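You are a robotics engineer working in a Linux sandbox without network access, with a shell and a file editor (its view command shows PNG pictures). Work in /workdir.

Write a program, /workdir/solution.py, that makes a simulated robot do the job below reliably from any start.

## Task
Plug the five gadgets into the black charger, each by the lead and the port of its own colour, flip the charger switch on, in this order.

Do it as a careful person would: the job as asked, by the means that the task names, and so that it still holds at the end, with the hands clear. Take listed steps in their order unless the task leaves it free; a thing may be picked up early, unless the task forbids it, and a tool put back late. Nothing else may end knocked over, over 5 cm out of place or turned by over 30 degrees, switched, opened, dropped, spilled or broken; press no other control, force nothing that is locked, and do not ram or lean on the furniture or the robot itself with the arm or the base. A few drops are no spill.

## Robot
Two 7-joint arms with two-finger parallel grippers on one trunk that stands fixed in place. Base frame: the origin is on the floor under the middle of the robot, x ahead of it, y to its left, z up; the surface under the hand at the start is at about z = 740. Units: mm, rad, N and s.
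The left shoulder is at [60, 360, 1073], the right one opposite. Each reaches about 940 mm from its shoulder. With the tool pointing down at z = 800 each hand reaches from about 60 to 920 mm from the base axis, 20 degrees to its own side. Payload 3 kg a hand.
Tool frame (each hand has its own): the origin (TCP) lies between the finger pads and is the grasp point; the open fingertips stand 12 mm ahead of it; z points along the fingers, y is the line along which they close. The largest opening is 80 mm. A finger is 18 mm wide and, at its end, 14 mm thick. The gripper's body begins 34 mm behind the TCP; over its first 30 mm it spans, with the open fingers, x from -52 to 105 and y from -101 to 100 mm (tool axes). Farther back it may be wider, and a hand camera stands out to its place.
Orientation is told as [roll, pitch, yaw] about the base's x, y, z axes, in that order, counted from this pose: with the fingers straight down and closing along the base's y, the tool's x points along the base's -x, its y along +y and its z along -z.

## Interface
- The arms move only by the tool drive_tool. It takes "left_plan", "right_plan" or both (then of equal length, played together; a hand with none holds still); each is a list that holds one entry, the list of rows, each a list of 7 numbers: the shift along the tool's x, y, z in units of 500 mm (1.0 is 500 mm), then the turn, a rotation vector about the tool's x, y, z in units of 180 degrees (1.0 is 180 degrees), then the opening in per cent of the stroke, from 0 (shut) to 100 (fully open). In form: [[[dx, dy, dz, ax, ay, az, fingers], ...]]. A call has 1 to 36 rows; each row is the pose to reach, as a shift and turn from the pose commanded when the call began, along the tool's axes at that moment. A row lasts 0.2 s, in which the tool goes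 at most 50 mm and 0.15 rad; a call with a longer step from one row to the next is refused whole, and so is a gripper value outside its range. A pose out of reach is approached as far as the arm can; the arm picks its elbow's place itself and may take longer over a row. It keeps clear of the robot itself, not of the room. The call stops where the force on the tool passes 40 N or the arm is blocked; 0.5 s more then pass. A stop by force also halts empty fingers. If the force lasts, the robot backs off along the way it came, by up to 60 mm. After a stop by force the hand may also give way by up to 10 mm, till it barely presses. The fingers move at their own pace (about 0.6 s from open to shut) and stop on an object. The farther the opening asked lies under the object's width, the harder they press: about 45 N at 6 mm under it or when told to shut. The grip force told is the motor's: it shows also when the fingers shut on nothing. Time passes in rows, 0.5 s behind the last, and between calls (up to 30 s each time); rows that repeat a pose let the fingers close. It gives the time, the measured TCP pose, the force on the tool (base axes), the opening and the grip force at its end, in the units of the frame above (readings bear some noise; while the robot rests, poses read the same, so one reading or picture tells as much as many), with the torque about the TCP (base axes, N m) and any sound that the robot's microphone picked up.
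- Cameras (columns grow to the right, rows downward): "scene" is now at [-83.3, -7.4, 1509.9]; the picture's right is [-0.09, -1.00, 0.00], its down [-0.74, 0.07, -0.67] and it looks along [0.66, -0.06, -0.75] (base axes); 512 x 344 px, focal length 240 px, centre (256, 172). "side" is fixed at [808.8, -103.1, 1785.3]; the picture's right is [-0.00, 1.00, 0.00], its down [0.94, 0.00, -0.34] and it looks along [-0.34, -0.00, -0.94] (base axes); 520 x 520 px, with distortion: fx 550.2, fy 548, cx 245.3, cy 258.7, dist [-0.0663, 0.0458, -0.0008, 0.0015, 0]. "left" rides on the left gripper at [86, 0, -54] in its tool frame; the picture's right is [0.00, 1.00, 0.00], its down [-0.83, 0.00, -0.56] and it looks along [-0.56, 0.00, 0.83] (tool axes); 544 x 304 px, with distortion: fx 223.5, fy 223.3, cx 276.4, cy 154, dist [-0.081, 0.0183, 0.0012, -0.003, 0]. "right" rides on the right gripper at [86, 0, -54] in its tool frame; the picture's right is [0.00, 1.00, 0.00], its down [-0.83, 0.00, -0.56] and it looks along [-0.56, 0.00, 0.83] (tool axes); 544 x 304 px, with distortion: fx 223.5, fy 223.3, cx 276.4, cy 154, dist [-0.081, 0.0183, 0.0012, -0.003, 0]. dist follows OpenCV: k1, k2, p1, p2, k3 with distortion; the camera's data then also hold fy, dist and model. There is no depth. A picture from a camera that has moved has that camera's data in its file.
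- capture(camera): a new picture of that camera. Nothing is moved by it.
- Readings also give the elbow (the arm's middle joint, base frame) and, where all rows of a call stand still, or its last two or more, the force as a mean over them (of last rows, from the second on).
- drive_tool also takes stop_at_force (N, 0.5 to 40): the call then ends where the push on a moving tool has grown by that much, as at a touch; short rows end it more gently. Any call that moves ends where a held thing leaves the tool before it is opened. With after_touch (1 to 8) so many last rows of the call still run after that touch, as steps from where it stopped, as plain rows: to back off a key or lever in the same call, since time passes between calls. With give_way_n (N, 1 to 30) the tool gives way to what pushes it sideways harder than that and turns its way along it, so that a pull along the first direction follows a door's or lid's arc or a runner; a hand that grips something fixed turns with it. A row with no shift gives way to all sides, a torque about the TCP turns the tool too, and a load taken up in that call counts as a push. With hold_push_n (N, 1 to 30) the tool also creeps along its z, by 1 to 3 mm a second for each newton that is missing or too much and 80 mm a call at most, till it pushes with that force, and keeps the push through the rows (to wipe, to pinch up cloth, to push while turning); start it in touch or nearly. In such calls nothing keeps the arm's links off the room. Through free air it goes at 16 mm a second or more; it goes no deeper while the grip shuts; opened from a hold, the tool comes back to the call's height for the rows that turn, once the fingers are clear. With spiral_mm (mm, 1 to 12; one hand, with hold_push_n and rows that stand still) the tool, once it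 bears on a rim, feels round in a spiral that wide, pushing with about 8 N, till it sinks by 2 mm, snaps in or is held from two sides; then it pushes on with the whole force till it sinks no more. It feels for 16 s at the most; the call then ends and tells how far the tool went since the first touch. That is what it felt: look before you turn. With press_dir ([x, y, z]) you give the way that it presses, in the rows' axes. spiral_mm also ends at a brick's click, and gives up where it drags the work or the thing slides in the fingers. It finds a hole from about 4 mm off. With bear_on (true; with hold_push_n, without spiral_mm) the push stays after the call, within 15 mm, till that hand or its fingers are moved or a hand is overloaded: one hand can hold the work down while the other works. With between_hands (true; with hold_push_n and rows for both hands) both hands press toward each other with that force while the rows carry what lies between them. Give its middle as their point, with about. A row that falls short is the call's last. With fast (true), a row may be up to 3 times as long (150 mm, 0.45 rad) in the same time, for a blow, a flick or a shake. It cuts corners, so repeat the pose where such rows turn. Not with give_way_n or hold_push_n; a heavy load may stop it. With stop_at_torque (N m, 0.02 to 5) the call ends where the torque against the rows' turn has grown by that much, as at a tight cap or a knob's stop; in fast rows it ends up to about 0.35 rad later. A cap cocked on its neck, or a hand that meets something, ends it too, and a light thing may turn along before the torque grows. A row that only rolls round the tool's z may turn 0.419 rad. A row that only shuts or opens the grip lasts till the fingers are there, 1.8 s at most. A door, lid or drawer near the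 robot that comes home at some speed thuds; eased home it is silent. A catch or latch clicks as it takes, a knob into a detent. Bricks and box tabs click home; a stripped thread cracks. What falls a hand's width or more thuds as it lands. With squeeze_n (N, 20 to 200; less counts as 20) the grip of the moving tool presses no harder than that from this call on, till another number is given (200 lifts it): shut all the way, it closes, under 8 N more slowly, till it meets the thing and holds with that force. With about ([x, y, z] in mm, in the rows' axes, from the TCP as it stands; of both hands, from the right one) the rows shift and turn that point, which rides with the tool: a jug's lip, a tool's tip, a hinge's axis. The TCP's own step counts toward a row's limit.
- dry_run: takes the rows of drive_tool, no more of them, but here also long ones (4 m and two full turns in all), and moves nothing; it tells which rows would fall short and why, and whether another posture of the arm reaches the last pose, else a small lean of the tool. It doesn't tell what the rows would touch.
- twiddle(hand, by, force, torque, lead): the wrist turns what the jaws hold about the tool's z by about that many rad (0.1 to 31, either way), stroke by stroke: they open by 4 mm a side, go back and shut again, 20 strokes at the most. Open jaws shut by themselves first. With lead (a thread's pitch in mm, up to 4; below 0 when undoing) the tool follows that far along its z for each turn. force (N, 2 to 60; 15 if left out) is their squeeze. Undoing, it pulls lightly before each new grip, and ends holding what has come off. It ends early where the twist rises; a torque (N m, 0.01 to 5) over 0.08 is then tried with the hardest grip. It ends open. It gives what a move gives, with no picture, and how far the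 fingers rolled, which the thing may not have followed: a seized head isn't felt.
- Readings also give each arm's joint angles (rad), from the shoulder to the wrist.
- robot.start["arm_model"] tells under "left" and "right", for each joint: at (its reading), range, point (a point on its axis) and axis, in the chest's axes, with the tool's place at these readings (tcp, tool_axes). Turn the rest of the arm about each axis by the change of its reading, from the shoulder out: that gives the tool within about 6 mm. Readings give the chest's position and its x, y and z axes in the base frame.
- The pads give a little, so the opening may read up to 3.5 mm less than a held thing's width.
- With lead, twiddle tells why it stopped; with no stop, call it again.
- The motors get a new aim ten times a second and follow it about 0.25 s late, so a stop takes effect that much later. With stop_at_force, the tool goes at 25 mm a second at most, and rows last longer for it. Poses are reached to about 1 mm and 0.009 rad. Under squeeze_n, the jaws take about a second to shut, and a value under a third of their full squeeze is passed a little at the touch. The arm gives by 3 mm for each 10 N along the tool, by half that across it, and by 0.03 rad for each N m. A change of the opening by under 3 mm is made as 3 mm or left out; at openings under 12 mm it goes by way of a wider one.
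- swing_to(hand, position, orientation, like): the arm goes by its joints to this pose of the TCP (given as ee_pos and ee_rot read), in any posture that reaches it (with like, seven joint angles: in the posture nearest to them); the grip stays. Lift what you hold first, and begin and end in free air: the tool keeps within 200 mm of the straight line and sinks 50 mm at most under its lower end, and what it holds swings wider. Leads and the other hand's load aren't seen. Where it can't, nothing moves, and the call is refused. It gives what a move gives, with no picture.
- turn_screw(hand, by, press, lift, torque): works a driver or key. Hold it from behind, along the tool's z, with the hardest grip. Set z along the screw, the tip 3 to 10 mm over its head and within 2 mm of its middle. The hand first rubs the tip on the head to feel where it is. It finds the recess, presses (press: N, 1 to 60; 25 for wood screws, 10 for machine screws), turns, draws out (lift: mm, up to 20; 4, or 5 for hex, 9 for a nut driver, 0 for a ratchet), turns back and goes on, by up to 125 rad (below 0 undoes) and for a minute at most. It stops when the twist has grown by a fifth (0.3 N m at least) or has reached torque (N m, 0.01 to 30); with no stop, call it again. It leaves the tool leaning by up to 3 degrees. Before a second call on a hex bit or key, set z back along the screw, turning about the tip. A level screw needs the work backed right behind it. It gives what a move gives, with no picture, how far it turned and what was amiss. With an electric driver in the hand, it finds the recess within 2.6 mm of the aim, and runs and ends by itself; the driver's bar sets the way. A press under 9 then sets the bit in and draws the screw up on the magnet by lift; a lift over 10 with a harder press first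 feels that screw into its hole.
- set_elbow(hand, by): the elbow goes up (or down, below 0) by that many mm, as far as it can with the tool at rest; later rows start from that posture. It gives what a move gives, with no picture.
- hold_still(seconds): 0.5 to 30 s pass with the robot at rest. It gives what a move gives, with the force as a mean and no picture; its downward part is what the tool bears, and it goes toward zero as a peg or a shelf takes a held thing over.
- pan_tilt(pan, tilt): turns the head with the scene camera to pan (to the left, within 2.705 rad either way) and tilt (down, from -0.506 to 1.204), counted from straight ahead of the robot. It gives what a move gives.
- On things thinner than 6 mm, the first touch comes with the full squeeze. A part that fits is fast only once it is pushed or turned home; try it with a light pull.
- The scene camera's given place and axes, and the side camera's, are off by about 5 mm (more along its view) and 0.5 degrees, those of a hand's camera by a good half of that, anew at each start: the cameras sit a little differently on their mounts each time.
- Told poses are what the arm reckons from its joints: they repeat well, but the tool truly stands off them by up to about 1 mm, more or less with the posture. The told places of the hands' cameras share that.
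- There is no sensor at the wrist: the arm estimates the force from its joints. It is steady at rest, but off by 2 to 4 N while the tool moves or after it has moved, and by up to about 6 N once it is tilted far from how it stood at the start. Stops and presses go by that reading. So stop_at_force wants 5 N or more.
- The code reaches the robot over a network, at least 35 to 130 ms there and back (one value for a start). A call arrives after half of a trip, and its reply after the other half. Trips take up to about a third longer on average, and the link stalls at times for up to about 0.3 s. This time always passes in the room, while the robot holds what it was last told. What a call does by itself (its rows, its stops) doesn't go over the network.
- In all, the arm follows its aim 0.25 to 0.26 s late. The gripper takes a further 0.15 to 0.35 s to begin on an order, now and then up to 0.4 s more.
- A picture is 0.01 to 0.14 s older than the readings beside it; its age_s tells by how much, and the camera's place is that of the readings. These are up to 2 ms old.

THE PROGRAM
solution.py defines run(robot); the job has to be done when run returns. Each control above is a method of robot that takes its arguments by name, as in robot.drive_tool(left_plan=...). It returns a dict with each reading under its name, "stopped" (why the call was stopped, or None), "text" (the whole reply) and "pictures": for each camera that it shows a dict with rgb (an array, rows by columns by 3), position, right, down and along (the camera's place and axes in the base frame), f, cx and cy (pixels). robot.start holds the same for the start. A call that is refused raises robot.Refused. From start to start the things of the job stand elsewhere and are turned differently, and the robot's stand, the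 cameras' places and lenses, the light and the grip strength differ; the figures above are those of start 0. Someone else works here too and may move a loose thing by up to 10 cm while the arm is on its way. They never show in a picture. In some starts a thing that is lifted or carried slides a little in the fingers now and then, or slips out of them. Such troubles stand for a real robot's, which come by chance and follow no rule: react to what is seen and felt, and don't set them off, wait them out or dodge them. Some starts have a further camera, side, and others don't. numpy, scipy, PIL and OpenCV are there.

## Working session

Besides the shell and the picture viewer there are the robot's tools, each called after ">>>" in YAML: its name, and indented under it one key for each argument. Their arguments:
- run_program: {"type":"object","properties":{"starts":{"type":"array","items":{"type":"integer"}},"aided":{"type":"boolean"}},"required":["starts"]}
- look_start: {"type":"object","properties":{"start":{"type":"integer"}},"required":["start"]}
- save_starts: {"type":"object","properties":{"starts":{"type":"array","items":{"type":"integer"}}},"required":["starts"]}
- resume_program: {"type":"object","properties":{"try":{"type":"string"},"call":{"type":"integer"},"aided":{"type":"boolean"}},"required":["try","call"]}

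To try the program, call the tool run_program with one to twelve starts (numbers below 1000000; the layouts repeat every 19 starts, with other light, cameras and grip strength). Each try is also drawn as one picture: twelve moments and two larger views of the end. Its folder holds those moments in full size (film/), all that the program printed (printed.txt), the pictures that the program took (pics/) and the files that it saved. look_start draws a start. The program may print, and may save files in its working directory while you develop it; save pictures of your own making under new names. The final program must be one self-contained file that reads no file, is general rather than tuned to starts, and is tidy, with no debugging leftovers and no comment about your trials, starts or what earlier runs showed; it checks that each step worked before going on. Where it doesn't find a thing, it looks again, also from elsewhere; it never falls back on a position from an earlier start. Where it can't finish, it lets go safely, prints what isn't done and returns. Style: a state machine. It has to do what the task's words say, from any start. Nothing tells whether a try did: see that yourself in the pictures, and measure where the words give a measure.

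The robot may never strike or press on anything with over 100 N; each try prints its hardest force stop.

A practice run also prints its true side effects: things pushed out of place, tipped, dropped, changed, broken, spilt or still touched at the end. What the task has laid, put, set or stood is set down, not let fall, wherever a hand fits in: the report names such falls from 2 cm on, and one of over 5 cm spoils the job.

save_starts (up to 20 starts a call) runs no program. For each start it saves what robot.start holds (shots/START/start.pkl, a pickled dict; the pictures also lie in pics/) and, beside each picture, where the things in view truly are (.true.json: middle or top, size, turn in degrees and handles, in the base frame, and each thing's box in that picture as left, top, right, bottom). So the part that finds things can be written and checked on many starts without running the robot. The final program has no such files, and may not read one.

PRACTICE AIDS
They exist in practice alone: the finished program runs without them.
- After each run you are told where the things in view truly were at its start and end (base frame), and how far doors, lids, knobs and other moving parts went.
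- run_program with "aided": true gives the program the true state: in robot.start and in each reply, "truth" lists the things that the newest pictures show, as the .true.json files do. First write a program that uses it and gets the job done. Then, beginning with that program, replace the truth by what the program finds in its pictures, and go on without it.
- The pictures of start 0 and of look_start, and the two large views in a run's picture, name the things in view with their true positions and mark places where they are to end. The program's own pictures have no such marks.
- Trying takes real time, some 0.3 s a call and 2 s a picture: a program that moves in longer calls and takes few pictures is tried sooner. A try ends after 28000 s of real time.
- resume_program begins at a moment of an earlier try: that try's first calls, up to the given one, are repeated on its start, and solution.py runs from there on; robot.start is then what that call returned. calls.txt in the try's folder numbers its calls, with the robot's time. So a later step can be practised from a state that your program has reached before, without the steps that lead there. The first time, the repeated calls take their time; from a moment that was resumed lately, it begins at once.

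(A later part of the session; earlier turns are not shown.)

>>> run_program:
  starts: [1049,1050,1051,1052,1053,1054,1055,1056,1057,1058,1059,1060]

```text
start 1049: the program ran to its end; ended at 1847 s after 1087 calls; force stops 2, the hardest at 40 N; side effects: none; picture: runs/024_start1049/film.png
truly, at the start (base frame, mm): green lead middle [292.0, 130.0, 742.0]; green plug middle [317.0, -6.0, 746.0], turned -164.0 degrees; green plug middle [356.0, 8.0, 746.0], turned -158.0 degrees; red lead middle [485.0, 325.0, 742.0]; red plug middle [485.0, 162.0, 746.0], turned 114.0 degrees; red plug middle [527.0, 167.0, 746.0], turned -69.0 degrees; yellow lead middle [455.0, 173.0, 743.0]; yellow plug middle [483.0, 44.0, 746.0], turned -60.0 degrees; yellow plug middle [521.0, 60.0, 746.0], turned 48.0 degrees; blue lead middle [438.0, -250.0, 742.0]; blue plug middle [385.0, -112.0, 746.0], turned 63.0 degrees; blue plug middle [426.0, -103.0, 746.0], turned 89.0 degrees; pink lead middle [520.0, -165.0, 742.0]; pink plug middle [540.0, -43.0, 746.0], turned 46.0 degrees; pink plug middle [580.0, -57.0, 746.0], turned 40.0 degrees; charger switch middle [657.0, -70.0, 797.0], turned to -9.0 degrees (shut -9.0, open 9.0)
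truly, at the end (base frame, mm): green lead middle [483.0, -157.0, 750.0]; green plug middle [610.0, -273.0, 768.0], turned -122.0 degrees; green plug middle [600.0, -76.0, 768.0], turned 119.0 degrees; red lead middle [547.0, -257.0, 756.0]; red plug middle [600.0, -38.0, 768.0], turned 58.0 degrees; red plug middle [606.0, -388.0, 768.0], turned -90.0 degrees; yellow lead middle [490.0, -55.0, 754.0]; yellow plug middle [616.0, -172.0, 768.0], turned -117.0 degrees; yellow plug middle [600.0, 38.0, 768.0], turned -105.0 degrees; blue lead middle [473.0, 143.0, 749.0]; blue plug middle [597.0, 287.0, 767.0], turned -176.0 degrees; blue plug middle [600.0, 0.0, 768.0], turned 135.0 degrees; pink lead middle [486.0, 136.0, 752.0]; pink plug middle [610.0, 184.0, 768.0], turned -133.0 degrees; pink plug middle [600.0, 76.0, 768.0], turned 180.0 degrees; charger switch middle [657.0, -70.0, 797.0], turned to 9.0 degrees (shut -9.0, open 9.0)
truly, parts that move: charger switch turns from -9 (shut) to 9 (open) degrees: -9 at the start, -9 to 9 on the way, 9 at the end
220 The left hand was stopped on its way.
1087 All is plugged in and on.

start 1050: the program ran to its end; ended at 1462 s after 854 calls; force stops 0; side effects: none; picture: runs/024_start1050/film.png
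truly, at the start (base frame, mm): green lead middle [409.0, 245.0, 742.0]; green plug middle [359.0, 116.0, 746.0], turned 80.0 degrees; green plug middle [400.0, 107.0, 746.0], turned -128.0 degrees; red lead middle [414.0, 160.0, 744.0]; red plug middle [430.0, 1.0, 746.0], turned -159.0 degrees; red plug middle [470.0, 11.0, 746.0], turned -99.0 degrees; yellow lead middle [517.0, 142.0, 742.0]; yellow plug middle [519.0, 9.0, 746.0], turned -100.0 degrees; yellow plug middle [561.0, 16.0, 746.0], turned -107.0 degrees; blue lead middle [384.0, -229.0, 742.0]; blue plug middle [422.0, -86.0, 746.0], turned 27.0 degrees; blue plug middle [461.0, -102.0, 746.0], turned 54.0 degrees; pink lead middle [584.0, -221.0, 742.0]; pink plug middle [508.0, -123.0, 746.0], turned 93.0 degrees; pink plug middle [545.0, -104.0, 746.0], turned 87.0 degrees; charger switch middle [707.0, -70.0, 797.0], turned to -9.0 degrees (shut -9.0, open 9.0)
truly, at the end (base frame, mm): green lead middle [529.0, -179.0, 755.0]; green plug middle [660.0, -282.0, 768.0], turned -121.0 degrees; green plug middle [650.0, -76.0, 768.0], turned -125.0 degrees; red lead middle [525.0, -201.0, 752.0]; red plug middle [656.0, -405.0, 768.0], turned -68.0 degrees; red plug middle [650.0, -38.0, 768.0], turned -159.0 degrees; yellow lead middle [544.0, -93.0, 756.0]; yellow plug middle [666.0, -188.0, 768.0], turned -124.0 degrees; yellow plug middle [650.0, 38.0, 768.0], turned -158.0 degrees; blue lead middle [527.0, 153.0, 749.0]; blue plug middle [648.0, 309.0, 768.0], turned -167.0 degrees; blue plug middle [650.0, 0.0, 768.0], turned 154.0 degrees; pink lead middle [537.0, 141.0, 752.0]; pink plug middle [660.0, 198.0, 768.0], turned -133.0 degrees; pink plug middle [650.0, 76.0, 768.0], turned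 -143.0 degrees; charger switch middle [707.0, -70.0, 797.0], turned to 9.0 degrees (shut -9.0, open 9.0)
truly, parts that move: charger switch turns from -9 (shut) to 9 (open) degrees: -9 at the start, -9 to 9 on the way, 9 at the end
88 The yellow gadget met something on its way.
854 All is plugged in and on.

start 1051: the program ran to its end; ended at 2721 s after 1626 calls; force stops 1, the hardest at 40 N; side effects: none; picture: runs/024_start1051/film.png
truly, at the start (base frame, mm): green lead middle [429.0, 340.0, 740.0]; green plug middle [472.0, 209.0, 746.0], turned -133.0 degrees; green plug middle [509.0, 228.0, 746.0], turned -153.0 degrees; red lead middle [614.0, 235.0, 743.0]; red plug middle [522.0, 99.0, 746.0], turned 142.0 degrees; red plug middle [560.0, 82.0, 746.0], turned -176.0 degrees; yellow lead middle [671.0, 230.0, 743.0]; yellow plug middle [637.0, 102.0, 746.0], turned -27.0 degrees; yellow plug middle [677.0, 96.0, 746.0], turned 33.0 degrees; blue lead middle [573.0, -141.0, 743.0]; blue plug middle [517.0, -3.0, 746.0], turned -163.0 degrees; blue plug middle [558.0, 7.0, 746.0], turned -168.0 degrees; pink lead middle [634.0, -149.0, 743.0]; pink plug middle [633.0, -28.0, 746.0], turned 14.0 degrees; pink plug middle [674.0, -31.0, 746.0], turned -28.0 degrees; charger switch middle [807.0, -20.0, 797.0], turned to -9.0 degrees (shut -9.0, open 9.0)
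truly, at the end (base frame, mm): green lead middle [625.0, 36.0, 759.0]; green plug middle [518.0, -63.0, 746.0], turned -174.0 degrees; green plug middle [748.0, -26.0, 768.0], turned 120.0 degrees; red lead middle [647.0, -176.0, 759.0]; red plug middle [750.0, 12.0, 768.0], turned -89.0 degrees; red plug middle [756.0, -355.0, 768.0], turned -166.0 degrees; yellow lead middle [555.0, -185.0, 748.0]; yellow plug middle [665.0, -252.0, 746.0], turned -29.0 degrees; yellow plug middle [672.0, -242.0, 747.0], turned -29.0 degrees; blue lead middle [690.0, 178.0, 756.0]; blue plug middle [747.0, 340.0, 768.0], turned -72.0 degrees; blue plug middle [750.0, 50.0, 768.0], turned -90.0 degrees; pink lead middle [649.0, 76.0, 757.0]; pink plug middle [716.0, 149.0, 768.0], turned -90.0 degrees; pink plug middle [749.0, 126.0, 768.0], turned 146.0 degrees; charger switch middle [807.0, -20.0, 797.0], turned to -9.0 degrees (shut -9.0, open 9.0)
truly, parts that move: charger switch turns from -9 (shut) to 9 (open) degrees: -9 at the start, -9 to -9 on the way, -9 at the end
653 The fingers didn't get the blue plug alone.
661 The left hand was stopped on its way.
690 The pink gadget can't be brought to the batten.
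747 The blue plug isn't where it was.
777 The blue plug isn't where it was.
786 The blue plug won't lie free.
886 There is no place to lay the yellow plug.
906 There is no place to lay the yellow plug.
926 There is no place to lay the yellow plug.
946 There is no place to lay the yellow plug.
966 There is no place to lay the yellow plug.
986 There is no place to lay the yellow plug.
1006 There is no place to lay the yellow plug.
1218 The left hand was stopped on its way.
1274 The fingers didn't get the green plug alone.
1298 The fingers didn't get the green plug alone.
1335 The fingers didn't get the green plug alone.
1360 The fingers didn't get the green plug alone.
1397 The fingers didn't get the green plug alone.
1422 The fingers didn't get the green plug alone.
1459 The fingers didn't get the green plug alone.
1472 The fingers have no room at the yellow plug.
1483 The fingers have no room at the yellow plug.
1494 The fingers have no room at the yellow plug.
1505 The fingers have no room at the yellow plug.
1516 The fingers have no room at the yellow plug.
1527 The fingers have no room at the yellow plug.
1538 The fingers have no room at the yellow plug.
1561 The fingers didn't get the green plug alone.
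1598 The fingers didn't get the green plug alone.
1623 The fingers didn't get the green plug alone.
1626 Not done: the yellow port of the charger has no plug in it; the yellow gadget has no plug in it; the green port of the charger has no plug in it; the green gadget has no plug in it; the charger isn't switched on.

start 1052: the program ran to its end; ended at 1365 s after 769 calls; force stops 0; side effects: none; picture: runs/024_start1052/film.png
truly, at the start (base frame, mm): green lead middle [472.0, 127.0, 742.0]; green plug middle [455.0, -10.0, 746.0], turned -88.0 degrees; green plug middle [497.0, -9.0, 746.0], turned -115.0 degrees; red lead middle [545.0, 119.0, 743.0]; red plug middle [548.0, -45.0, 746.0], turned -138.0 degrees; red plug middle [589.0, -38.0, 746.0], turned -88.0 degrees; yellow lead middle [603.0, 78.0, 743.0]; yellow plug middle [670.0, -37.0, 746.0], turned -144.0 degrees; yellow plug middle [702.0, -11.0, 746.0], turned -145.0 degrees; blue lead middle [556.0, -283.0, 744.0]; blue plug middle [488.0, -151.0, 746.0], turned 22.0 degrees; blue plug middle [528.0, -138.0, 746.0], turned 38.0 degrees; pink lead middle [597.0, -301.0, 743.0]; pink plug middle [596.0, -173.0, 746.0], turned 178.0 degrees; pink plug middle [638.0, -191.0, 746.0], turned -176.0 degrees; charger switch middle [807.0, -120.0, 797.0], turned to -9.0 degrees (shut -9.0, open 9.0)
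truly, at the end (base frame, mm): green lead middle [626.0, -223.0, 753.0]; green plug middle [760.0, -320.0, 767.0], turned -170.0 degrees; green plug middle [750.0, -126.0, 768.0], turned -139.0 degrees; red lead middle [613.0, -248.0, 753.0]; red plug middle [756.0, -408.0, 768.0], turned 179.0 degrees; red plug middle [750.0, -88.0, 768.0], turned -138.0 degrees; yellow lead middle [638.0, -125.0, 753.0]; yellow plug middle [766.0, -232.0, 768.0], turned 174.0 degrees; yellow plug middle [750.0, -12.0, 768.0], turned 173.0 degrees; blue lead middle [621.0, 84.0, 749.0]; blue plug middle [748.0, 229.0, 768.0], turned 158.0 degrees; blue plug middle [750.0, -50.0, 768.0], turned -127.0 degrees; pink lead middle [645.0, 65.0, 753.0]; pink plug middle [760.0, 119.0, 768.0], turned -3.0 degrees; pink plug middle [750.0, 26.0, 768.0], turned 85.0 degrees; charger switch middle [807.0, -120.0, 797.0], turned to 9.0 degrees (shut -9.0, open 9.0)
truly, parts that move: charger switch turns from -9 (shut) to 9 (open) degrees: -9 at the start, -9 to 9 on the way, 9 at the end
769 All is plugged in and on.

start 1053: the program ran to its end; ended at 1594 s after 972 calls; force stops 0; side effects: none; picture: runs/024_start1053/film.png
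truly, at the start (base frame, mm): green lead middle [458.0, 305.0, 742.0]; green plug middle [445.0, 168.0, 746.0], turned -86.0 degrees; green plug middle [487.0, 170.0, 746.0], turned -113.0 degrees; red lead middle [585.0, 352.0, 742.0]; red plug middle [569.0, 190.0, 746.0], turned -134.0 degrees; red plug middle [611.0, 191.0, 746.0], turned -74.0 degrees; yellow lead middle [695.0, 201.0, 742.0]; yellow plug middle [645.0, 85.0, 746.0], turned -116.0 degrees; yellow plug middle [682.0, 65.0, 746.0], turned 111.0 degrees; blue lead middle [494.0, -87.0, 742.0]; blue plug middle [529.0, 57.0, 746.0], turned 28.0 degrees; blue plug middle [568.0, 41.0, 746.0], turned 55.0 degrees; pink lead middle [689.0, -236.0, 742.0]; pink plug middle [617.0, -141.0, 746.0], turned 111.0 degrees; pink plug middle [651.0, -116.0, 746.0], turned -108.0 degrees; charger switch middle [807.0, -20.0, 797.0], turned to -9.0 degrees (shut -9.0, open 9.0)
truly, at the end (base frame, mm): green lead middle [629.0, -143.0, 755.0]; green plug middle [760.0, -227.0, 768.0], turned 132.0 degrees; green plug middle [749.0, -26.0, 768.0], turned -10.0 degrees; red lead middle [647.0, -161.0, 762.0]; red plug middle [756.0, -369.0, 768.0], turned 90.0 degrees; red plug middle [750.0, 12.0, 768.0], turned -93.0 degrees; yellow lead middle [652.0, -53.0, 761.0]; yellow plug middle [766.0, -124.0, 768.0], turned -140.0 degrees; yellow plug middle [750.0, 88.0, 768.0], turned 110.0 degrees; blue lead middle [629.0, 205.0, 752.0]; blue plug middle [748.0, 368.0, 768.0], turned 90.0 degrees; blue plug middle [750.0, 50.0, 768.0], turned -139.0 degrees; pink lead middle [637.0, 177.0, 755.0]; pink plug middle [750.0, 126.0, 768.0], turned -8.0 degrees; pink plug middle [760.0, 237.0, 768.0], turned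 18.0 degrees; charger switch middle [807.0, -20.0, 797.0], turned to 9.0 degrees (shut -9.0, open 9.0)
truly, parts that move: charger switch turns from -9 (shut) to 9 (open) degrees: -9 at the start, -9 to 9 on the way, 9 at the end
315 The fingers have no room at the blue plug.
846 The fingers didn't get the red plug alone.
972 All is plugged in and on.

start 1054: the program ran to its end; ended at 1663 s after 979 calls; force stops 0; side effects: none; picture: runs/024_start1054/film.png
truly, at the start (base frame, mm): green lead middle [531.0, 206.0, 742.0]; green plug middle [449.0, 94.0, 746.0], turned -122.0 degrees; green plug middle [486.0, 75.0, 746.0], turned -118.0 degrees; red lead middle [588.0, 99.0, 743.0]; red plug middle [492.0, -34.0, 746.0], turned 101.0 degrees; red plug middle [531.0, -53.0, 746.0], turned 60.0 degrees; yellow lead middle [546.0, 83.0, 744.0]; yellow plug middle [576.0, -47.0, 747.0], turned -67.0 degrees; yellow plug middle [615.0, -31.0, 746.0], turned 161.0 degrees; blue lead middle [477.0, -426.0, 742.0]; blue plug middle [494.0, -279.0, 746.0], turned 35.0 degrees; blue plug middle [535.0, -290.0, 746.0], turned 62.0 degrees; pink lead middle [660.0, -279.0, 742.0]; pink plug middle [643.0, -160.0, 746.0], turned 81.0 degrees; pink plug middle [685.0, -156.0, 746.0], turned -134.0 degrees; charger switch middle [757.0, -170.0, 797.0], turned to -9.0 degrees (shut -9.0, open 9.0)
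truly, at the end (base frame, mm): green lead middle [579.0, -272.0, 757.0]; green plug middle [710.0, -384.0, 768.0], turned -129.0 degrees; green plug middle [699.0, -176.0, 768.0], turned 0.0 degrees; red lead middle [573.0, -313.0, 753.0]; red plug middle [706.0, -504.0, 768.0], turned -139.0 degrees; red plug middle [700.0, -138.0, 768.0], turned -121.0 degrees; yellow lead middle [597.0, -182.0, 769.0]; yellow plug middle [716.0, -273.0, 768.0], turned 178.0 degrees; yellow plug middle [700.0, -62.0, 768.0], turned 91.0 degrees; blue lead middle [570.0, 37.0, 750.0]; blue plug middle [697.0, 179.0, 768.0], turned -171.0 degrees; blue plug middle [700.0, -100.0, 768.0], turned 143.0 degrees; pink lead middle [587.0, 38.0, 753.0]; pink plug middle [710.0, 66.0, 768.0], turned 154.0 degrees; pink plug middle [700.0, -24.0, 768.0], turned 138.0 degrees; charger switch middle [758.0, -170.0, 797.0], turned to 9.0 degrees (shut -9.0, open 9.0)
truly, parts that move: charger switch turns from -9 (shut) to 9 (open) degrees: -9 at the start, -9 to 9 on the way, 9 at the end
60 The pink gadget didn't slide.
143 The pink gadget didn't slide.
154 The pink gadget met something on its way.
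579 The fingers have no room at the yellow plug.
618 The fingers didn't get the yellow plug alone.
979 All is plugged in and on.

start 1055: the program ran to its end; ended at 1594 s after 917 calls; force stops 0; side effects: none; picture: runs/024_start1055/film.png
truly, at the start (base frame, mm): green lead middle [453.0, 301.0, 742.0]; green plug middle [477.0, 165.0, 746.0], turned -145.0 degrees; green plug middle [517.0, 178.0, 746.0], turned -135.0 degrees; red lead middle [672.0, 433.0, 743.0]; red plug middle [635.0, 275.0, 746.0], turned -146.0 degrees; red plug middle [675.0, 270.0, 746.0], turned -49.0 degrees; yellow lead middle [662.0, 335.0, 743.0]; yellow plug middle [656.0, 201.0, 746.0], turned -173.0 degrees; yellow plug middle [698.0, 207.0, 746.0], turned 166.0 degrees; blue lead middle [472.0, -97.0, 742.0]; blue plug middle [536.0, 37.0, 746.0], turned 32.0 degrees; blue plug middle [571.0, 14.0, 746.0], turned 80.0 degrees; pink lead middle [583.0, -59.0, 742.0]; pink plug middle [624.0, 58.0, 746.0], turned 35.0 degrees; pink plug middle [661.0, 37.0, 746.0], turned 27.0 degrees; charger switch middle [807.0, 30.0, 797.0], turned to -9.0 degrees (shut -9.0, open 9.0)
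truly, at the end (base frame, mm): green lead middle [673.0, -94.0, 761.0]; green plug middle [759.0, -188.0, 769.0], turned -10.0 degrees; green plug middle [750.0, 24.0, 768.0], turned -128.0 degrees; red lead middle [665.0, -115.0, 755.0]; red plug middle [756.0, -308.0, 768.0], turned 65.0 degrees; red plug middle [750.0, 62.0, 768.0], turned -90.0 degrees; yellow lead middle [638.0, 25.0, 756.0]; yellow plug middle [766.0, -83.0, 768.0], turned -112.0 degrees; yellow plug middle [750.0, 138.0, 768.0], turned -159.0 degrees; blue lead middle [628.0, 252.0, 749.0]; blue plug middle [747.0, 410.0, 767.0], turned -175.0 degrees; blue plug middle [750.0, 100.0, 768.0], turned -165.0 degrees; pink lead middle [637.0, 236.0, 751.0]; pink plug middle [760.0, 292.0, 768.0], turned 175.0 degrees; pink plug middle [750.0, 176.0, 768.0], turned -171.0 degrees; charger switch middle [807.0, 30.0, 797.0], turned to 9.0 degrees (shut -9.0, open 9.0)
truly, parts that move: charger switch turns from -9 (shut) to 9 (open) degrees: -9 at the start, -9 to 9 on the way, 9 at the end
917 All is plugged in and on.

start 1056: the program ran to its end; ended at 1444 s after 824 calls; force stops 0; side effects: none; picture: runs/024_start1056/film.png
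truly, at the start (base frame, mm): green lead middle [486.0, 77.0, 746.0]; green plug middle [426.0, -44.0, 746.0], turned -104.0 degrees; green plug middle [466.0, -55.0, 746.0], turned -104.0 degrees; red lead middle [442.0, 181.0, 742.0]; red plug middle [488.0, 25.0, 746.0], turned -78.0 degrees; red plug middle [527.0, 42.0, 746.0], turned 41.0 degrees; yellow lead middle [645.0, 112.0, 742.0]; yellow plug middle [643.0, -6.0, 746.0], turned -85.0 degrees; yellow plug middle [683.0, -17.0, 746.0], turned 167.0 degrees; blue lead middle [592.0, -169.0, 742.0]; blue plug middle [553.0, -26.0, 746.0], turned -91.0 degrees; blue plug middle [595.0, -22.0, 746.0], turned 143.0 degrees; pink lead middle [612.0, -272.0, 743.0]; pink plug middle [592.0, -153.0, 746.0], turned 80.0 degrees; pink plug middle [632.0, -148.0, 746.0], turned -3.0 degrees; charger switch middle [757.0, -120.0, 797.0], turned to -9.0 degrees (shut -9.0, open 9.0)
truly, at the end (base frame, mm): green lead middle [579.0, -226.0, 756.0]; green plug middle [710.0, -342.0, 768.0], turned 29.0 degrees; green plug middle [700.0, -126.0, 768.0], turned 169.0 degrees; red lead middle [576.0, -280.0, 753.0]; red plug middle [706.0, -470.0, 768.0], turned -169.0 degrees; red plug middle [699.0, -88.0, 767.0], turned -162.0 degrees; yellow lead middle [592.0, -143.0, 754.0]; yellow plug middle [716.0, -233.0, 768.0], turned 30.0 degrees; yellow plug middle [700.0, -12.0, 768.0], turned -89.0 degrees; blue lead middle [571.0, 84.0, 749.0]; blue plug middle [698.0, 227.0, 768.0], turned -125.0 degrees; blue plug middle [700.0, -50.0, 768.0], turned -165.0 degrees; pink lead middle [586.0, 79.0, 752.0]; pink plug middle [710.0, 122.0, 768.0], turned -168.0 degrees; pink plug middle [700.0, 26.0, 768.0],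 turned 171.0 degrees; charger switch middle [757.0, -120.0, 797.0], turned to 9.0 degrees (shut -9.0, open 9.0)
truly, parts that move: charger switch turns from -9 (shut) to 9 (open) degrees: -9 at the start, -9 to 9 on the way, 9 at the end
824 All is plugged in and on.

start 1057: the program ran to its end; ended at 1430 s after 810 calls; force stops 2, the hardest at 40 N; side effects: none; picture: runs/024_start1057/film.png
truly, at the start (base frame, mm): green lead middle [431.0, 402.0, 742.0]; green plug middle [391.0, 270.0, 746.0], turned -98.0 degrees; green plug middle [433.0, 263.0, 746.0], turned -125.0 degrees; red lead middle [475.0, 299.0, 742.0]; red plug middle [439.0, 138.0, 746.0], turned 178.0 degrees; red plug middle [480.0, 142.0, 746.0], turned -100.0 degrees; yellow lead middle [617.0, 318.0, 742.0]; yellow plug middle [572.0, 207.0, 746.0], turned -104.0 degrees; yellow plug middle [606.0, 182.0, 746.0], turned 129.0 degrees; blue lead middle [363.0, -137.0, 742.0]; blue plug middle [369.0, 11.0, 746.0], turned 39.0 degrees; blue plug middle [411.0, 3.0, 746.0], turned 66.0 degrees; pink lead middle [586.0, -175.0, 742.0]; pink plug middle [586.0, -52.0, 746.0], turned 55.0 degrees; pink plug middle [627.0, -59.0, 746.0], turned 49.0 degrees; charger switch middle [707.0, 30.0, 797.0], turned to -9.0 degrees (shut -9.0, open 9.0)
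truly, at the end (base frame, mm): green lead middle [528.0, -73.0, 753.0]; green plug middle [660.0, -177.0, 768.0], turned -99.0 degrees; green plug middle [650.0, 24.0, 768.0], turned -152.0 degrees; red lead middle [521.0, -104.0, 753.0]; red plug middle [656.0, -293.0, 768.0], turned 108.0 degrees; red plug middle [650.0, 62.0, 768.0], turned -146.0 degrees; yellow lead middle [542.0, 7.0, 756.0]; yellow plug middle [666.0, -71.0, 768.0], turned -89.0 degrees; yellow plug middle [650.0, 138.0, 768.0], turned -113.0 degrees; blue lead middle [526.0, 249.0, 749.0]; blue plug middle [648.0, 406.0, 768.0], turned -131.0 degrees; blue plug middle [650.0, 100.0, 768.0], turned -174.0 degrees; pink lead middle [536.0, 234.0, 752.0]; pink plug middle [660.0, 267.0, 768.0], turned -138.0 degrees; pink plug middle [650.0, 176.0, 768.0], turned 154.0 degrees; charger switch middle [707.0, 30.0, 797.0], turned to 9.0 degrees (shut -9.0, open 9.0)
truly, parts that move: charger switch turns from -9 (shut) to 9 (open) degrees: -9 at the start, -9 to 9 on the way, 9 at the end
810 All is plugged in and on.

start 1058: the program ran to its end; ended at 1614 s after 996 calls; force stops 0; side effects: none; picture: runs/024_start1058/film.png
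truly, at the start (base frame, mm): green lead middle [434.0, 215.0, 741.0]; green plug middle [478.0, 84.0, 746.0], turned -140.0 degrees; green plug middle [515.0, 103.0, 746.0], turned -152.0 degrees; red lead middle [583.0, 123.0, 742.0]; red plug middle [575.0, -40.0, 746.0], turned -131.0 degrees; red plug middle [616.0, -37.0, 746.0], turned -72.0 degrees; yellow lead middle [645.0, 186.0, 742.0]; yellow plug middle [643.0, 52.0, 746.0], turned -102.0 degrees; yellow plug middle [684.0, 58.0, 746.0], turned -109.0 degrees; blue lead middle [478.0, -327.0, 742.0]; blue plug middle [548.0, -196.0, 746.0], turned 26.0 degrees; blue plug middle [582.0, -221.0, 746.0], turned 58.0 degrees; pink lead middle [671.0, -252.0, 742.0]; pink plug middle [617.0, -142.0, 746.0], turned 87.0 degrees; pink plug middle [657.0, -130.0, 746.0], turned 0.0 degrees; charger switch middle [807.0, -120.0, 797.0], turned to -9.0 degrees (shut -9.0, open 9.0)
truly, at the end (base frame, mm): green lead middle [641.0, -254.0, 762.0]; green plug middle [749.0, -126.0, 768.0], turned 1.0 degrees; green plug middle [760.0, -343.0, 768.0], turned 52.0 degrees; red lead middle [620.0, -253.0, 754.0]; red plug middle [756.0, -441.0, 768.0], turned -93.0 degrees; red plug middle [750.0, -88.0, 768.0], turned 58.0 degrees; yellow lead middle [652.0, -136.0, 757.0]; yellow plug middle [766.0, -236.0, 768.0], turned 90.0 degrees; yellow plug middle [750.0, -12.0, 768.0], turned -142.0 degrees; blue lead middle [629.0, 108.0, 751.0]; blue plug middle [748.0, 270.0, 768.0], turned -165.0 degrees; blue plug middle [750.0, -50.0, 768.0], turned 155.0 degrees; pink lead middle [636.0, 76.0, 752.0]; pink plug middle [760.0, 114.0, 768.0], turned -165.0 degrees; pink plug middle [750.0, 26.0, 768.0],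 turned 130.0 degrees; charger switch middle [807.0, -120.0, 797.0], turned to 9.0 degrees (shut -9.0, open 9.0)
truly, parts that move: charger switch turns from -9 (shut) to 9 (open) degrees: -9 at the start, -9 to 9 on the way, 9 at the end
68 The pink gadget didn't slide.
518 The fingers have no room at the green plug.
814 The yellow plug won't lie free.
996 All is plugged in and on.

start 1059: the program ran to its end; ended at 1538 s after 880 calls; force stops 0; side effects: none; picture: runs/024_start1059/film.png
truly, at the start (base frame, mm): green lead middle [413.0, 293.0, 743.0]; green plug middle [432.0, 155.0, 746.0], turned -82.0 degrees; green plug middle [468.0, 168.0, 746.0], turned -72.0 degrees; red lead middle [389.0, 200.0, 739.0]; red plug middle [465.0, 55.0, 746.0], turned -148.0 degrees; red plug middle [499.0, 80.0, 746.0], turned -148.0 degrees; yellow lead middle [491.0, 162.0, 742.0]; yellow plug middle [554.0, 43.0, 746.0], turned -157.0 degrees; yellow plug middle [585.0, 71.0, 746.0], turned -40.0 degrees; blue lead middle [372.0, -181.0, 737.0]; blue plug middle [429.0, -45.0, 746.0], turned 125.0 degrees; blue plug middle [465.0, -66.0, 746.0], turned 153.0 degrees; pink lead middle [613.0, -163.0, 742.0]; pink plug middle [542.0, -62.0, 746.0], turned 90.0 degrees; pink plug middle [580.0, -44.0, 746.0], turned 84.0 degrees; charger switch middle [757.0, -70.0, 797.0], turned to -9.0 degrees (shut -9.0, open 9.0)
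truly, at the end (base frame, mm): green lead middle [576.0, -172.0, 754.0]; green plug middle [710.0, -270.0, 768.0], turned 120.0 degrees; green plug middle [699.0, -76.0, 768.0], turned -1.0 degrees; red lead middle [574.0, -211.0, 754.0]; red plug middle [700.0, -38.0, 768.0], turned 37.0 degrees; red plug middle [706.0, -393.0, 768.0], turned 90.0 degrees; yellow lead middle [588.0, -63.0, 756.0]; yellow plug middle [716.0, -180.0, 768.0], turned 150.0 degrees; yellow plug middle [700.0, 38.0, 768.0], turned -159.0 degrees; blue lead middle [573.0, 142.0, 751.0]; blue plug middle [697.0, 294.0, 768.0], turned -154.0 degrees; blue plug middle [700.0, 0.0, 768.0], turned -139.0 degrees; pink lead middle [587.0, 145.0, 752.0]; pink plug middle [710.0, 207.0, 768.0], turned -176.0 degrees; pink plug middle [700.0, 76.0, 768.0], turned 143.0 degrees; charger switch middle [757.0, -70.0, 797.0], turned to 9.0 degrees (shut -9.0, open 9.0)
truly, parts that move: charger switch turns from -9 (shut) to 9 (open) degrees: -9 at the start, -9 to 9 on the way, 9 at the end
246 The red plug isn't where it was.
880 All is plugged in and on.

start 1060: the program ran to its end; ended at 1930 s after 1131 calls; force stops 2, the hardest at 42 N; side effects: none; picture: runs/024_start1060/film.png
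truly, at the start (base frame, mm): green lead middle [333.0, 186.0, 742.0]; green plug middle [334.0, 48.0, 746.0], turned -81.0 degrees; green plug middle [375.0, 54.0, 746.0], turned -108.0 degrees; red lead middle [424.0, 302.0, 742.0]; red plug middle [436.0, 140.0, 746.0], turned -124.0 degrees; red plug middle [477.0, 148.0, 746.0], turned -83.0 degrees; yellow lead middle [509.0, 140.0, 742.0]; yellow plug middle [445.0, 21.0, 746.0], turned -152.0 degrees; yellow plug middle [486.0, 12.0, 746.0], turned -128.0 degrees; blue lead middle [436.0, -344.0, 742.0]; blue plug middle [397.0, -201.0, 746.0], turned 57.0 degrees; blue plug middle [438.0, -196.0, 746.0], turned 83.0 degrees; pink lead middle [471.0, -234.0, 742.0]; pink plug middle [466.0, -109.0, 746.0], turned -59.0 degrees; pink plug middle [502.0, -131.0, 746.0], turned 99.0 degrees; charger switch middle [657.0, -70.0, 797.0], turned to -9.0 degrees (shut -9.0, open 9.0)
truly, at the end (base frame, mm): green lead middle [476.0, -171.0, 750.0]; green plug middle [610.0, -269.0, 768.0], turned 166.0 degrees; green plug middle [599.0, -76.0, 768.0], turned 179.0 degrees; red lead middle [556.0, -279.0, 761.0]; red plug middle [599.0, -38.0, 768.0], turned -105.0 degrees; red plug middle [606.0, -413.0, 767.0], turned -90.0 degrees; yellow lead middle [489.0, -67.0, 754.0]; yellow plug middle [616.0, -178.0, 768.0], turned -152.0 degrees; yellow plug middle [600.0, 38.0, 768.0], turned -159.0 degrees; blue lead middle [470.0, 134.0, 750.0]; blue plug middle [598.0, 275.0, 768.0], turned -148.0 degrees; blue plug middle [600.0, 0.0, 768.0], turned -141.0 degrees; pink lead middle [492.0, 104.0, 751.0]; pink plug middle [610.0, 182.0, 768.0], turned -141.0 degrees; pink plug middle [600.0, 76.0, 768.0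], turned 174.0 degrees; charger switch middle [657.0, -70.0, 797.0], turned to 9.0 degrees (shut -9.0, open 9.0)
truly, parts that move: charger switch turns from -9 (shut) to 9 (open) degrees: -9 at the start, -9 to 9 on the way, 9 at the end
276 The right hand was stopped on its way.
817 The right hand was stopped on its way.
907 A red plug is hard to get at.
926 A red plug is hard to get at.
937 The left hand was stopped on its way.
983 No red plug shows.
995 The left hand was stopped on its way.
1131 All is plugged in and on.
```

```bash
cd /workdir && cat src/a_head.py src/b_geom.py src/c_shapes.py src/f_arm.py
```

```text
"""Plug five gadgets into a charger, each by the lead of its colour, then switch it on.

The program is a state machine (class Job):

    survey      find the charger and the gadgets
    arrange     back each gadget against the batten, which takes the push of its plug (push, carry)
    identify    read the colours of the charger's ports
    sort        part the leads, so that none comes to lie under one that is plugged in (shelve)
    choose      bring the next lead to the middle (fetch) and put its plugs in (pick, insert),
                after laying them free if need be (lay, tow)
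    inspect     if a plug was heard to pop out, find it and put it back (reseat)
    switch      press the switch and see that the lamp is lit (confirm)
    recover     after any trouble, let go and survey anew

Everything is located with the hand cameras, by fitting models of the things to colour
maps. Plugs are held from behind, with the hand leaning so that it clears the tall gadgets.

Units are mm, N and degrees. Each thing has a frame on the table: for a gadget or the
charger it lies under the port, with u pointing into the port, v to the left and z up; for
a plug it lies under the middle of the body, with u pointing along the pin.
"""
import itertools
from collections import Counter
from dataclasses import astuple, dataclass, replace
from functools import cached_property, lru_cache, partial

import cv2
import numpy as np
from scipy.optimize import least_squares, linear_sum_assignment, nnls
from scipy.sparse.csgraph import dijkstra
from scipy.spatial.transform import Rotation

HANDS = ("left", "right")
COLOURS = ("red", "pink", "yellow", "green", "blue")
UP = np.array([0.0, 0.0, 1.0])


# --------------------------------------------------------------------------- geometry

def heading(yaw):
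    return np.array([np.cos(np.radians(yaw)), np.sin(np.radians(yaw)), 0.0])


def wrap(angle):
    return (angle + 180.0) % 360.0 - 180.0


def ramp(x, zero, one):
    return np.clip((x - zero) / (one - zero), 0.0, 1.0)


def box(u0, u1, v0, v1, z0, z1):
    return np.array(list(itertools.product((u0, u1), (v0, v1), (z0, z1))), float)


def rounded(u0, u1, v0, v1, z0, z1, radius):
    """Points on the corners of a box with rounded edges."""
    core = box(u0 + radius, u1 - radius, v0 + radius, v1 - radius, z0 + radius, z1 - radius)
    ways = box(0, 1, 0, 1, 0, 1)[1:]
    ways /= np.linalg.norm(ways, axis=1, keepdims=True)
    return (core[:, None] + radius * box(-1, 1, -1, 1, -1, 1)[:, None] * ways).reshape(-1, 3)


@dataclass(frozen=True)
class Frame:
    """An upright frame on the table."""
    x: float
    y: float
    z: float
    yaw: float

    @classmethod
    def at(cls, point, yaw):
        return cls(*map(float, point), float(yaw))

    @cached_property
    def origin(self):
        return np.array([self.x, self.y, self.z])

    @cached_property
    def axes(self):
        return np.column_stack([heading(self.yaw), heading(self.yaw + 90), UP])

    def to_base(self, points):
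        return np.asarray(points, float) @ self.axes.T + self.origin

    def to_local(self, points):
        return (np.asarray(points, float) - self.origin) @ self.axes

    def shifted(self, du=0.0, dv=0.0, turn=0.0):
        return Frame.at(self.to_base([du, dv, 0.0]), self.yaw + turn)

    def distance(self, other):
        return float(np.hypot(self.x - other.x, self.y - other.y))



def grid(*axes):
    """Every combination of the values along the axes, as points."""
    return np.stack(np.meshgrid(*axes, indexing="ij"), axis=-1).astype(float)


def surface(limits, spacing=12.0):
    """Points all over the faces of a box."""
    limits = np.reshape(limits, (3, 2))
    points = grid(*[np.linspace(low, high, int((high - low) / spacing) + 2)
                    for low, high in limits]).reshape(-1, 3)
    return points[(points[:, :, None] == limits).any(axis=(1, 2))]


# --------------------------------------------------------------------------- shapes

PORT_HEIGHT = 27.8
RING = (6.1, 12.0)                   # inner and outer radius of a port's ring
PAD = (9.5, -5.5, 9.4, 8.75)         # a pad's front, rear, depth and half width

SOCKETS = np.arange(-2, 3) * 38.0    # v of the charger's ports
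SWITCH, LAMP = np.array([43.4, -70.3, 60.0]), np.array([42.0, -40.0, 55.0])
CHARGER = ((0, 76, -101, 101, 0, 55), (28, 58, -81, -60, 55, 63), (41, 64, -128, 128, 0, 8))
BATTEN = (87, 106, -468, 468, 0, 42)  # in the charger's frame
TABLE_FRONT, TABLE_HALF = -342.0, 650.0

PLUG_HALF, PLUG_AXIS, PIN = 14.0, 6.0, 9.0
PLUG_BODY = rounded(-PLUG_HALF, PLUG_HALF, -6, 6, 0, 12, 2.0)
SEATED_PLUG = (-42, 0, -6, 6, 15, PORT_HEIGHT + 6)  # in its port's frame
PLUG_TAIL = np.vstack([box(-14, -14, -3.5, 3.5, 2.5, 9.5), box(-25, -25, -2.5, 2.5, 3.5, 8.5)])


@dataclass(frozen=True)
class Gadget:
    """A gadget: its coloured base, the boxes (u, v and z limits) of what stands on it, how
    it is held from above, and its side of the charger."""
    depth: float
    width: float
    height: float
    upper: tuple
    hold: tuple                      # the point between the pads
    hold_width: float
    hold_yaws: tuple                 # 0: the pads take its sides, 90: its front and back
    side: int

    @cached_property
    def base(self):
        return rounded(*self.boxes[0], 6.3)

    @cached_property
    def boxes(self):
        return ((0, self.depth, -self.width / 2, self.width / 2, 0, self.height),) + self.upper

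    @cached_property
    def points(self):
        return np.vstack([surface(limits) for limits in self.boxes])


GADGETS = {
    "blue": Gadget(88, 83, 50, ((40, 86, -40, 40, 50, 144), (10, 34, 4, 28, 50, 150),
                                (-6, 26, 12, 20, 150, 212), (12, 34, -30, -8, 50, 57)),
                   (63, -14, 128), 46, (90,), 1),
    "pink": Gadget(77, 72, 49, ((23, 63, -19, 19, 49, 168), (7, 42, -20, 20, 128, 170)),
                   (38, 0, 149), 40, (0,), 1),
    "yellow": Gadget(70.5, 84, 128, ((-4, 0, -34, 34, 50, 66),), (35.3, 0, 111), 70.5, (90,), -1),
    "green": Gadget(75, 70, 49, ((8, 68, -27, 27, 49, 150), (-18, 68, -17, 17, 148, 169)),
                    (37, 0, 160), 34, (0,), -1),
    "red": Gadget(78, 78, 45, ((33, 47, -7, 7, 45, 100), (33, 47, -49, 49, 122, 174),
                               (33, 47, -42, 42, 106, 190), (33, 47, -26, 26, 99, 197)),
                  (40, 0, 183), 12, (90, 55, 125, 40, 140), -1),
}


# How far the bend of a lead that lies doubled is from its plugs.
HALF_LEAD = {"pink": 211, "blue": 260, "yellow": 234, "red": 294, "green": 245}

# The lanes in which the leads wait for their turn, by the side of their gadgets: the u and v of
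# the bend in the charger's frame, and the way the plugs point. They are filled from the outside
# and emptied from the inside, so that no lead ever has to be drawn from under another.
LANES = {-1: ((-295, 555, 4), (-300, 452, 8), (-305, 345, 13)),
         1: ((-295, -295, 48), (-300, -58, 25))}

# The leads that wait on the right, where the cords of all the others will come to lie.
FIRST_LEADS = ("pink", "blue")


def finger_solids(opening):
    solids = []
    for side in (-1, 1):
        def slab(half, near, far, z):
            return box(-half, half, side * (opening / 2 + near), side * (opening / 2 + far), z, z)
        solids += [np.vstack([slab(9, 0, 14, 10), slab(9, 0, 15, -6)]),
                   np.vstack([slab(9, 7, 17, -5), slab(11, 17, 28, -34)])]
    return solids


# --------------------------------------------------------------------------- arms

FINGERS_DOWN = np.diag([-1.0, 1.0, -1.0])
SHOULDER, UPPER_ARM, FOREARM, REACH = np.array([60.0, 360.0, 1073.0]), 326.6, 392.8, 716.0
PLAIN_POSTURE = [0.0, 0.3, 0.0, 1.8, 0.0, 1.1, 0.0]


@dataclass(frozen=True)
class Pose:
    """A place of the tool. Its camera is behind it, seen along the yaw; with a lean, the
    fingers point forward as well as down, and with a roll to the left."""
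    x: float
    y: float
    z: float
    yaw: float = 0.0
    lean: float = 0.0
    roll: float = 0.0

    @classmethod
    def at(cls, point, yaw=0.0, lean=0.0, roll=0.0):
        return cls(*map(float, point), float(yaw), float(lean), float(roll))

    @cached_property
    def position(self):
        return np.array([self.x, self.y, self.z])

    @cached_property
    def rotation(self):
        return Rotation.from_euler("ZYX", [self.yaw, -self.lean, self.roll],
                                   degrees=True).as_matrix() @ FINGERS_DOWN

    def moved(self, shift):
        return Pose.at(self.position + shift, self.yaw, self.lean, self.roll)

    def at_least(self, height):
        return replace(self, z=max(self.z, height))


def between(poses, step, turn):
    """Poses along a path, at most a step and a turn apart, without the first."""
    path = []
    for start, end in zip(poses, poses[1:]):
        first, change = np.array(astuple(start)), np.subtract(astuple(end), astuple(start))
        count = int(np.ceil(max(np.linalg.norm(change[:3]) / step,
                                np.abs(change[3:]).sum() / turn, 1e-6)))
        path += [Pose(*(first + change * (k + 1) / count)) for k in range(count)]
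    return path


@lru_cache
def hand_points(opening):
    """The hand's surface in the tool frame: first the fingers, then all the rest."""
    fingers = np.vstack([np.vstack([corners, (corners[:8] + corners[8:]) / 2])
                         for corners in finger_solids(opening)])
    camera = [(x, y, z) for y in (-14, 0, 14) for x, z in (
        (96, -47), (77, -60), (108, -66), (89, -79), (86, -53), (102, -56), (70, -71), (70, -85),
        (55, -77), (55, -91), (40, -83), (40, -97))]
    return fingers, np.vstack([surface((-21, 21, -101, 101, -100, -34)), camera,
                               surface((-31, 31, -96, 96, -165, -100), 16),
                               surface((-52, -30, -18, 18, -81, -45))])


class Arm:
    """One arm, moved to poses in the base frame. What is heard meanwhile is counted in sounds."""

    def __init__(self, robot, hand, sounds):
        self.robot, self.hand = robot, hand
        self.side = 1 if hand == "left" else -1
        self.shoulder = SHOULDER * [1, self.side, 1]
        self.reading, self.sounds = robot.start, sounds
        self.aim = Pose(0, 0, 0)
        self.aim = self.measured
        self.opening = self.width
        self.camera = Camera(robot.start["pictures"][hand], self.aim)

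    def note(self, reading):
        self.reading = reading
        self.sounds.update((reading.get("heard") or "").replace(",", " ").split())

    def read(self, name):
        return np.array(self.reading[f"{self.hand}_{name}"], float)

    @property
    def measured(self):
        roll, pitch, yaw = np.degrees(self.read("ee_rot"))
        return Pose.at(self.read("ee_pos"), self.aim.yaw + wrap(yaw - self.aim.yaw), -pitch, roll)

    @property
    def width(self):
        return float(self.read("grip_width"))

    @property
    def force(self):
        return self.read("contact_force")

    def middle_yaw(self, pose):
        """The yaw at which the wrist is in the middle of its range, at the place of a pose."""
        return np.degrees(np.arctan2(pose.y - self.shoulder[1], pose.x - self.shoulder[0])) - 45 * self.side

    def twist(self, pose):
        return wrap(pose.yaw - self.middle_yaw(pose))

    def wound(self, pose):
        """The pose with its yaw counted within the wrist's range."""
        return replace(pose, yaw=self.middle_yaw(pose) + self.twist(pose))

    def wrist(self, pose):
        axis = pose.rotation[:, 2]
        flange = pose.position - 207 * axis
        inward = self.shoulder - flange
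        inward -= axis * (inward @ axis)
        return flange + 88 * inward / np.linalg.norm(inward)

    def stretch(self, pose):
        return np.linalg.norm(self.wrist(pose) - self.shoulder) / REACH

    def strain(self, pose):
        """How near a pose is to the end of the arm's or the wrist's range; over 1 is beyond."""
        return max(self.stretch(pose), abs(self.twist(pose)) / 158)

    def bend(self, pose):
        """How far the tool is bent in from the line of the forearm, with the elbow up."""
        line = self.wrist(pose) - self.shoulder
        length = np.linalg.norm(line)
        cosine = (length ** 2 + FOREARM ** 2 - UPPER_ARM ** 2) / (2 * length * FOREARM)
        return np.degrees(np.arccos(line @ pose.rotation[:, 2] / length) - np.arccos(min(cosine, 1)))

    @property
    def elbow_aside(self):
        """How far the elbow is from the upright plane through the shoulder and the wrist."""
        normal = np.cross(UP, self.wrist(self.aim) - self.shoulder)
        return abs((self.read("elbow") - self.shoulder) @ normal) / np.linalg.norm(normal)

    def raise_elbow(self, by):
        self.note(self.robot.set_elbow(hand=self.hand, by=by))

    @property
    def contortion(self):
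        """The largest turn of the joints that roll the arm about its length, in rad."""
        return np.abs(self.read("joint angles")[[0, 2, 4]]).max()

    def swing_to(self, pose):
        """Go to a pose by the joints, ending in the plain posture."""
        self.note(self.robot.swing_to(
            hand=self.hand, position=pose.position.tolist(), like=PLAIN_POSTURE,
            orientation=np.radians([pose.roll, -pose.lean, pose.yaw]).tolist()))
        self.aim = pose
        self.reckon()

    def balls(self, pose, opening, fingers=True):
        """Centres and radii of balls that outline the hand, the wrist and the forearm."""
        tips, rest = hand_points(round(opening))
        points = (np.vstack([tips, rest]) if fingers else rest) @ pose.rotation.T + pose.position
        wrist = self.wrist(pose)
        forearm = self.shoulder + 250 * UP - wrist
        thick = ([pose.position - back * pose.rotation[:, 2] for back in (140, 175, 210)]
                 + [wrist + length * forearm / np.linalg.norm(forearm) for length in (0, 60, 130)])
        return np.vstack([points, thick]), np.r_[np.zeros(len(points)), 50, 55, 55, 70, 70, 70]

    def plan(self, path):
        """The rows for a path. Past half a turn, they go on turning the same way."""
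        axes, turn, rows = self.aim.rotation, np.zeros(3), []
        for pose in path:
            short = Rotation.from_matrix(axes.T @ pose.rotation).as_rotvec() / np.pi
            long = short * (1 - 2 / max(np.linalg.norm(short), 1e-6))
            turn = short if np.linalg.norm(short - turn) <= np.linalg.norm(long - turn) else long
            rows.append(np.r_[(pose.position - self.aim.position) @ axes / 500, turn,
                              np.clip(self.opening / 0.8, 0, 100)].tolist())
        return {f"{self.hand}_plan": [rows]}

    def reaches(self, *poses):
        """Whether the arm could follow a path from where it is."""
        path = between((self.aim,) + poses, 250, 40)
        try:
            return "fall short" not in self.robot.dry_run(**self.plan(path))["text"]
        except self.robot.Refused:
            return False

    def move(self, *poses, opening=None, step=45.0, rest=0, **options):
        """Follow a path and rest for some rows. False if the arm is stopped or falls short."""
        if opening is not None:
            self.opening = opening
        path = between((self.aim,) + poses, step, min(8.0, step / 3))
        path += [poses[-1] if poses else self.aim] * rest
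        for first in range(0, len(path), 22):
            part = path[first:first + 22]
            self.note(self.robot.drive_tool(**self.plan(part), **options))
            self.aim = part[-1]
            if self.reading["stopped"] or "out of reach" in self.reading["text"] or self.lag > 14:
                self.aim = self.measured
                return False
        return True

    @property
    def lag(self):
        return float(np.linalg.norm(self.aim.position - self.measured.position))

    def reckon(self):
        """At rest in free air, correct the aim on record by the measured pose."""
        share = 1.0 if self.lag > 1.5 else 0.4
        self.aim = Pose(*np.average([astuple(self.aim), astuple(self.measured)], axis=0,
                                    weights=[1 - share, share]))

    def press(self, start, direction, lead, limit):
        """Push along the line from a pose, never aiming more than a lead ahead of the tool, till
        it gets no farther or passes a limit. Returns how far along the line it is."""
        before, depth = -np.inf, (self.measured.position - start.position) @ direction
        while before + 0.3 < depth < limit:
            self.move(start.moved((depth + lead) * direction), step=2, rest=1)
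            before, depth = depth, (self.measured.position - start.position) @ direction
        return float(depth)

    def grip(self, opening, **options):
        """Open or shut the fingers and wait for them."""
        self.move(opening=opening, rest=6, **options)

    def look(self):
        picture = self.robot.capture(camera=self.hand)["pictures"][self.hand]
        return View(self.camera, picture, self.width)
```

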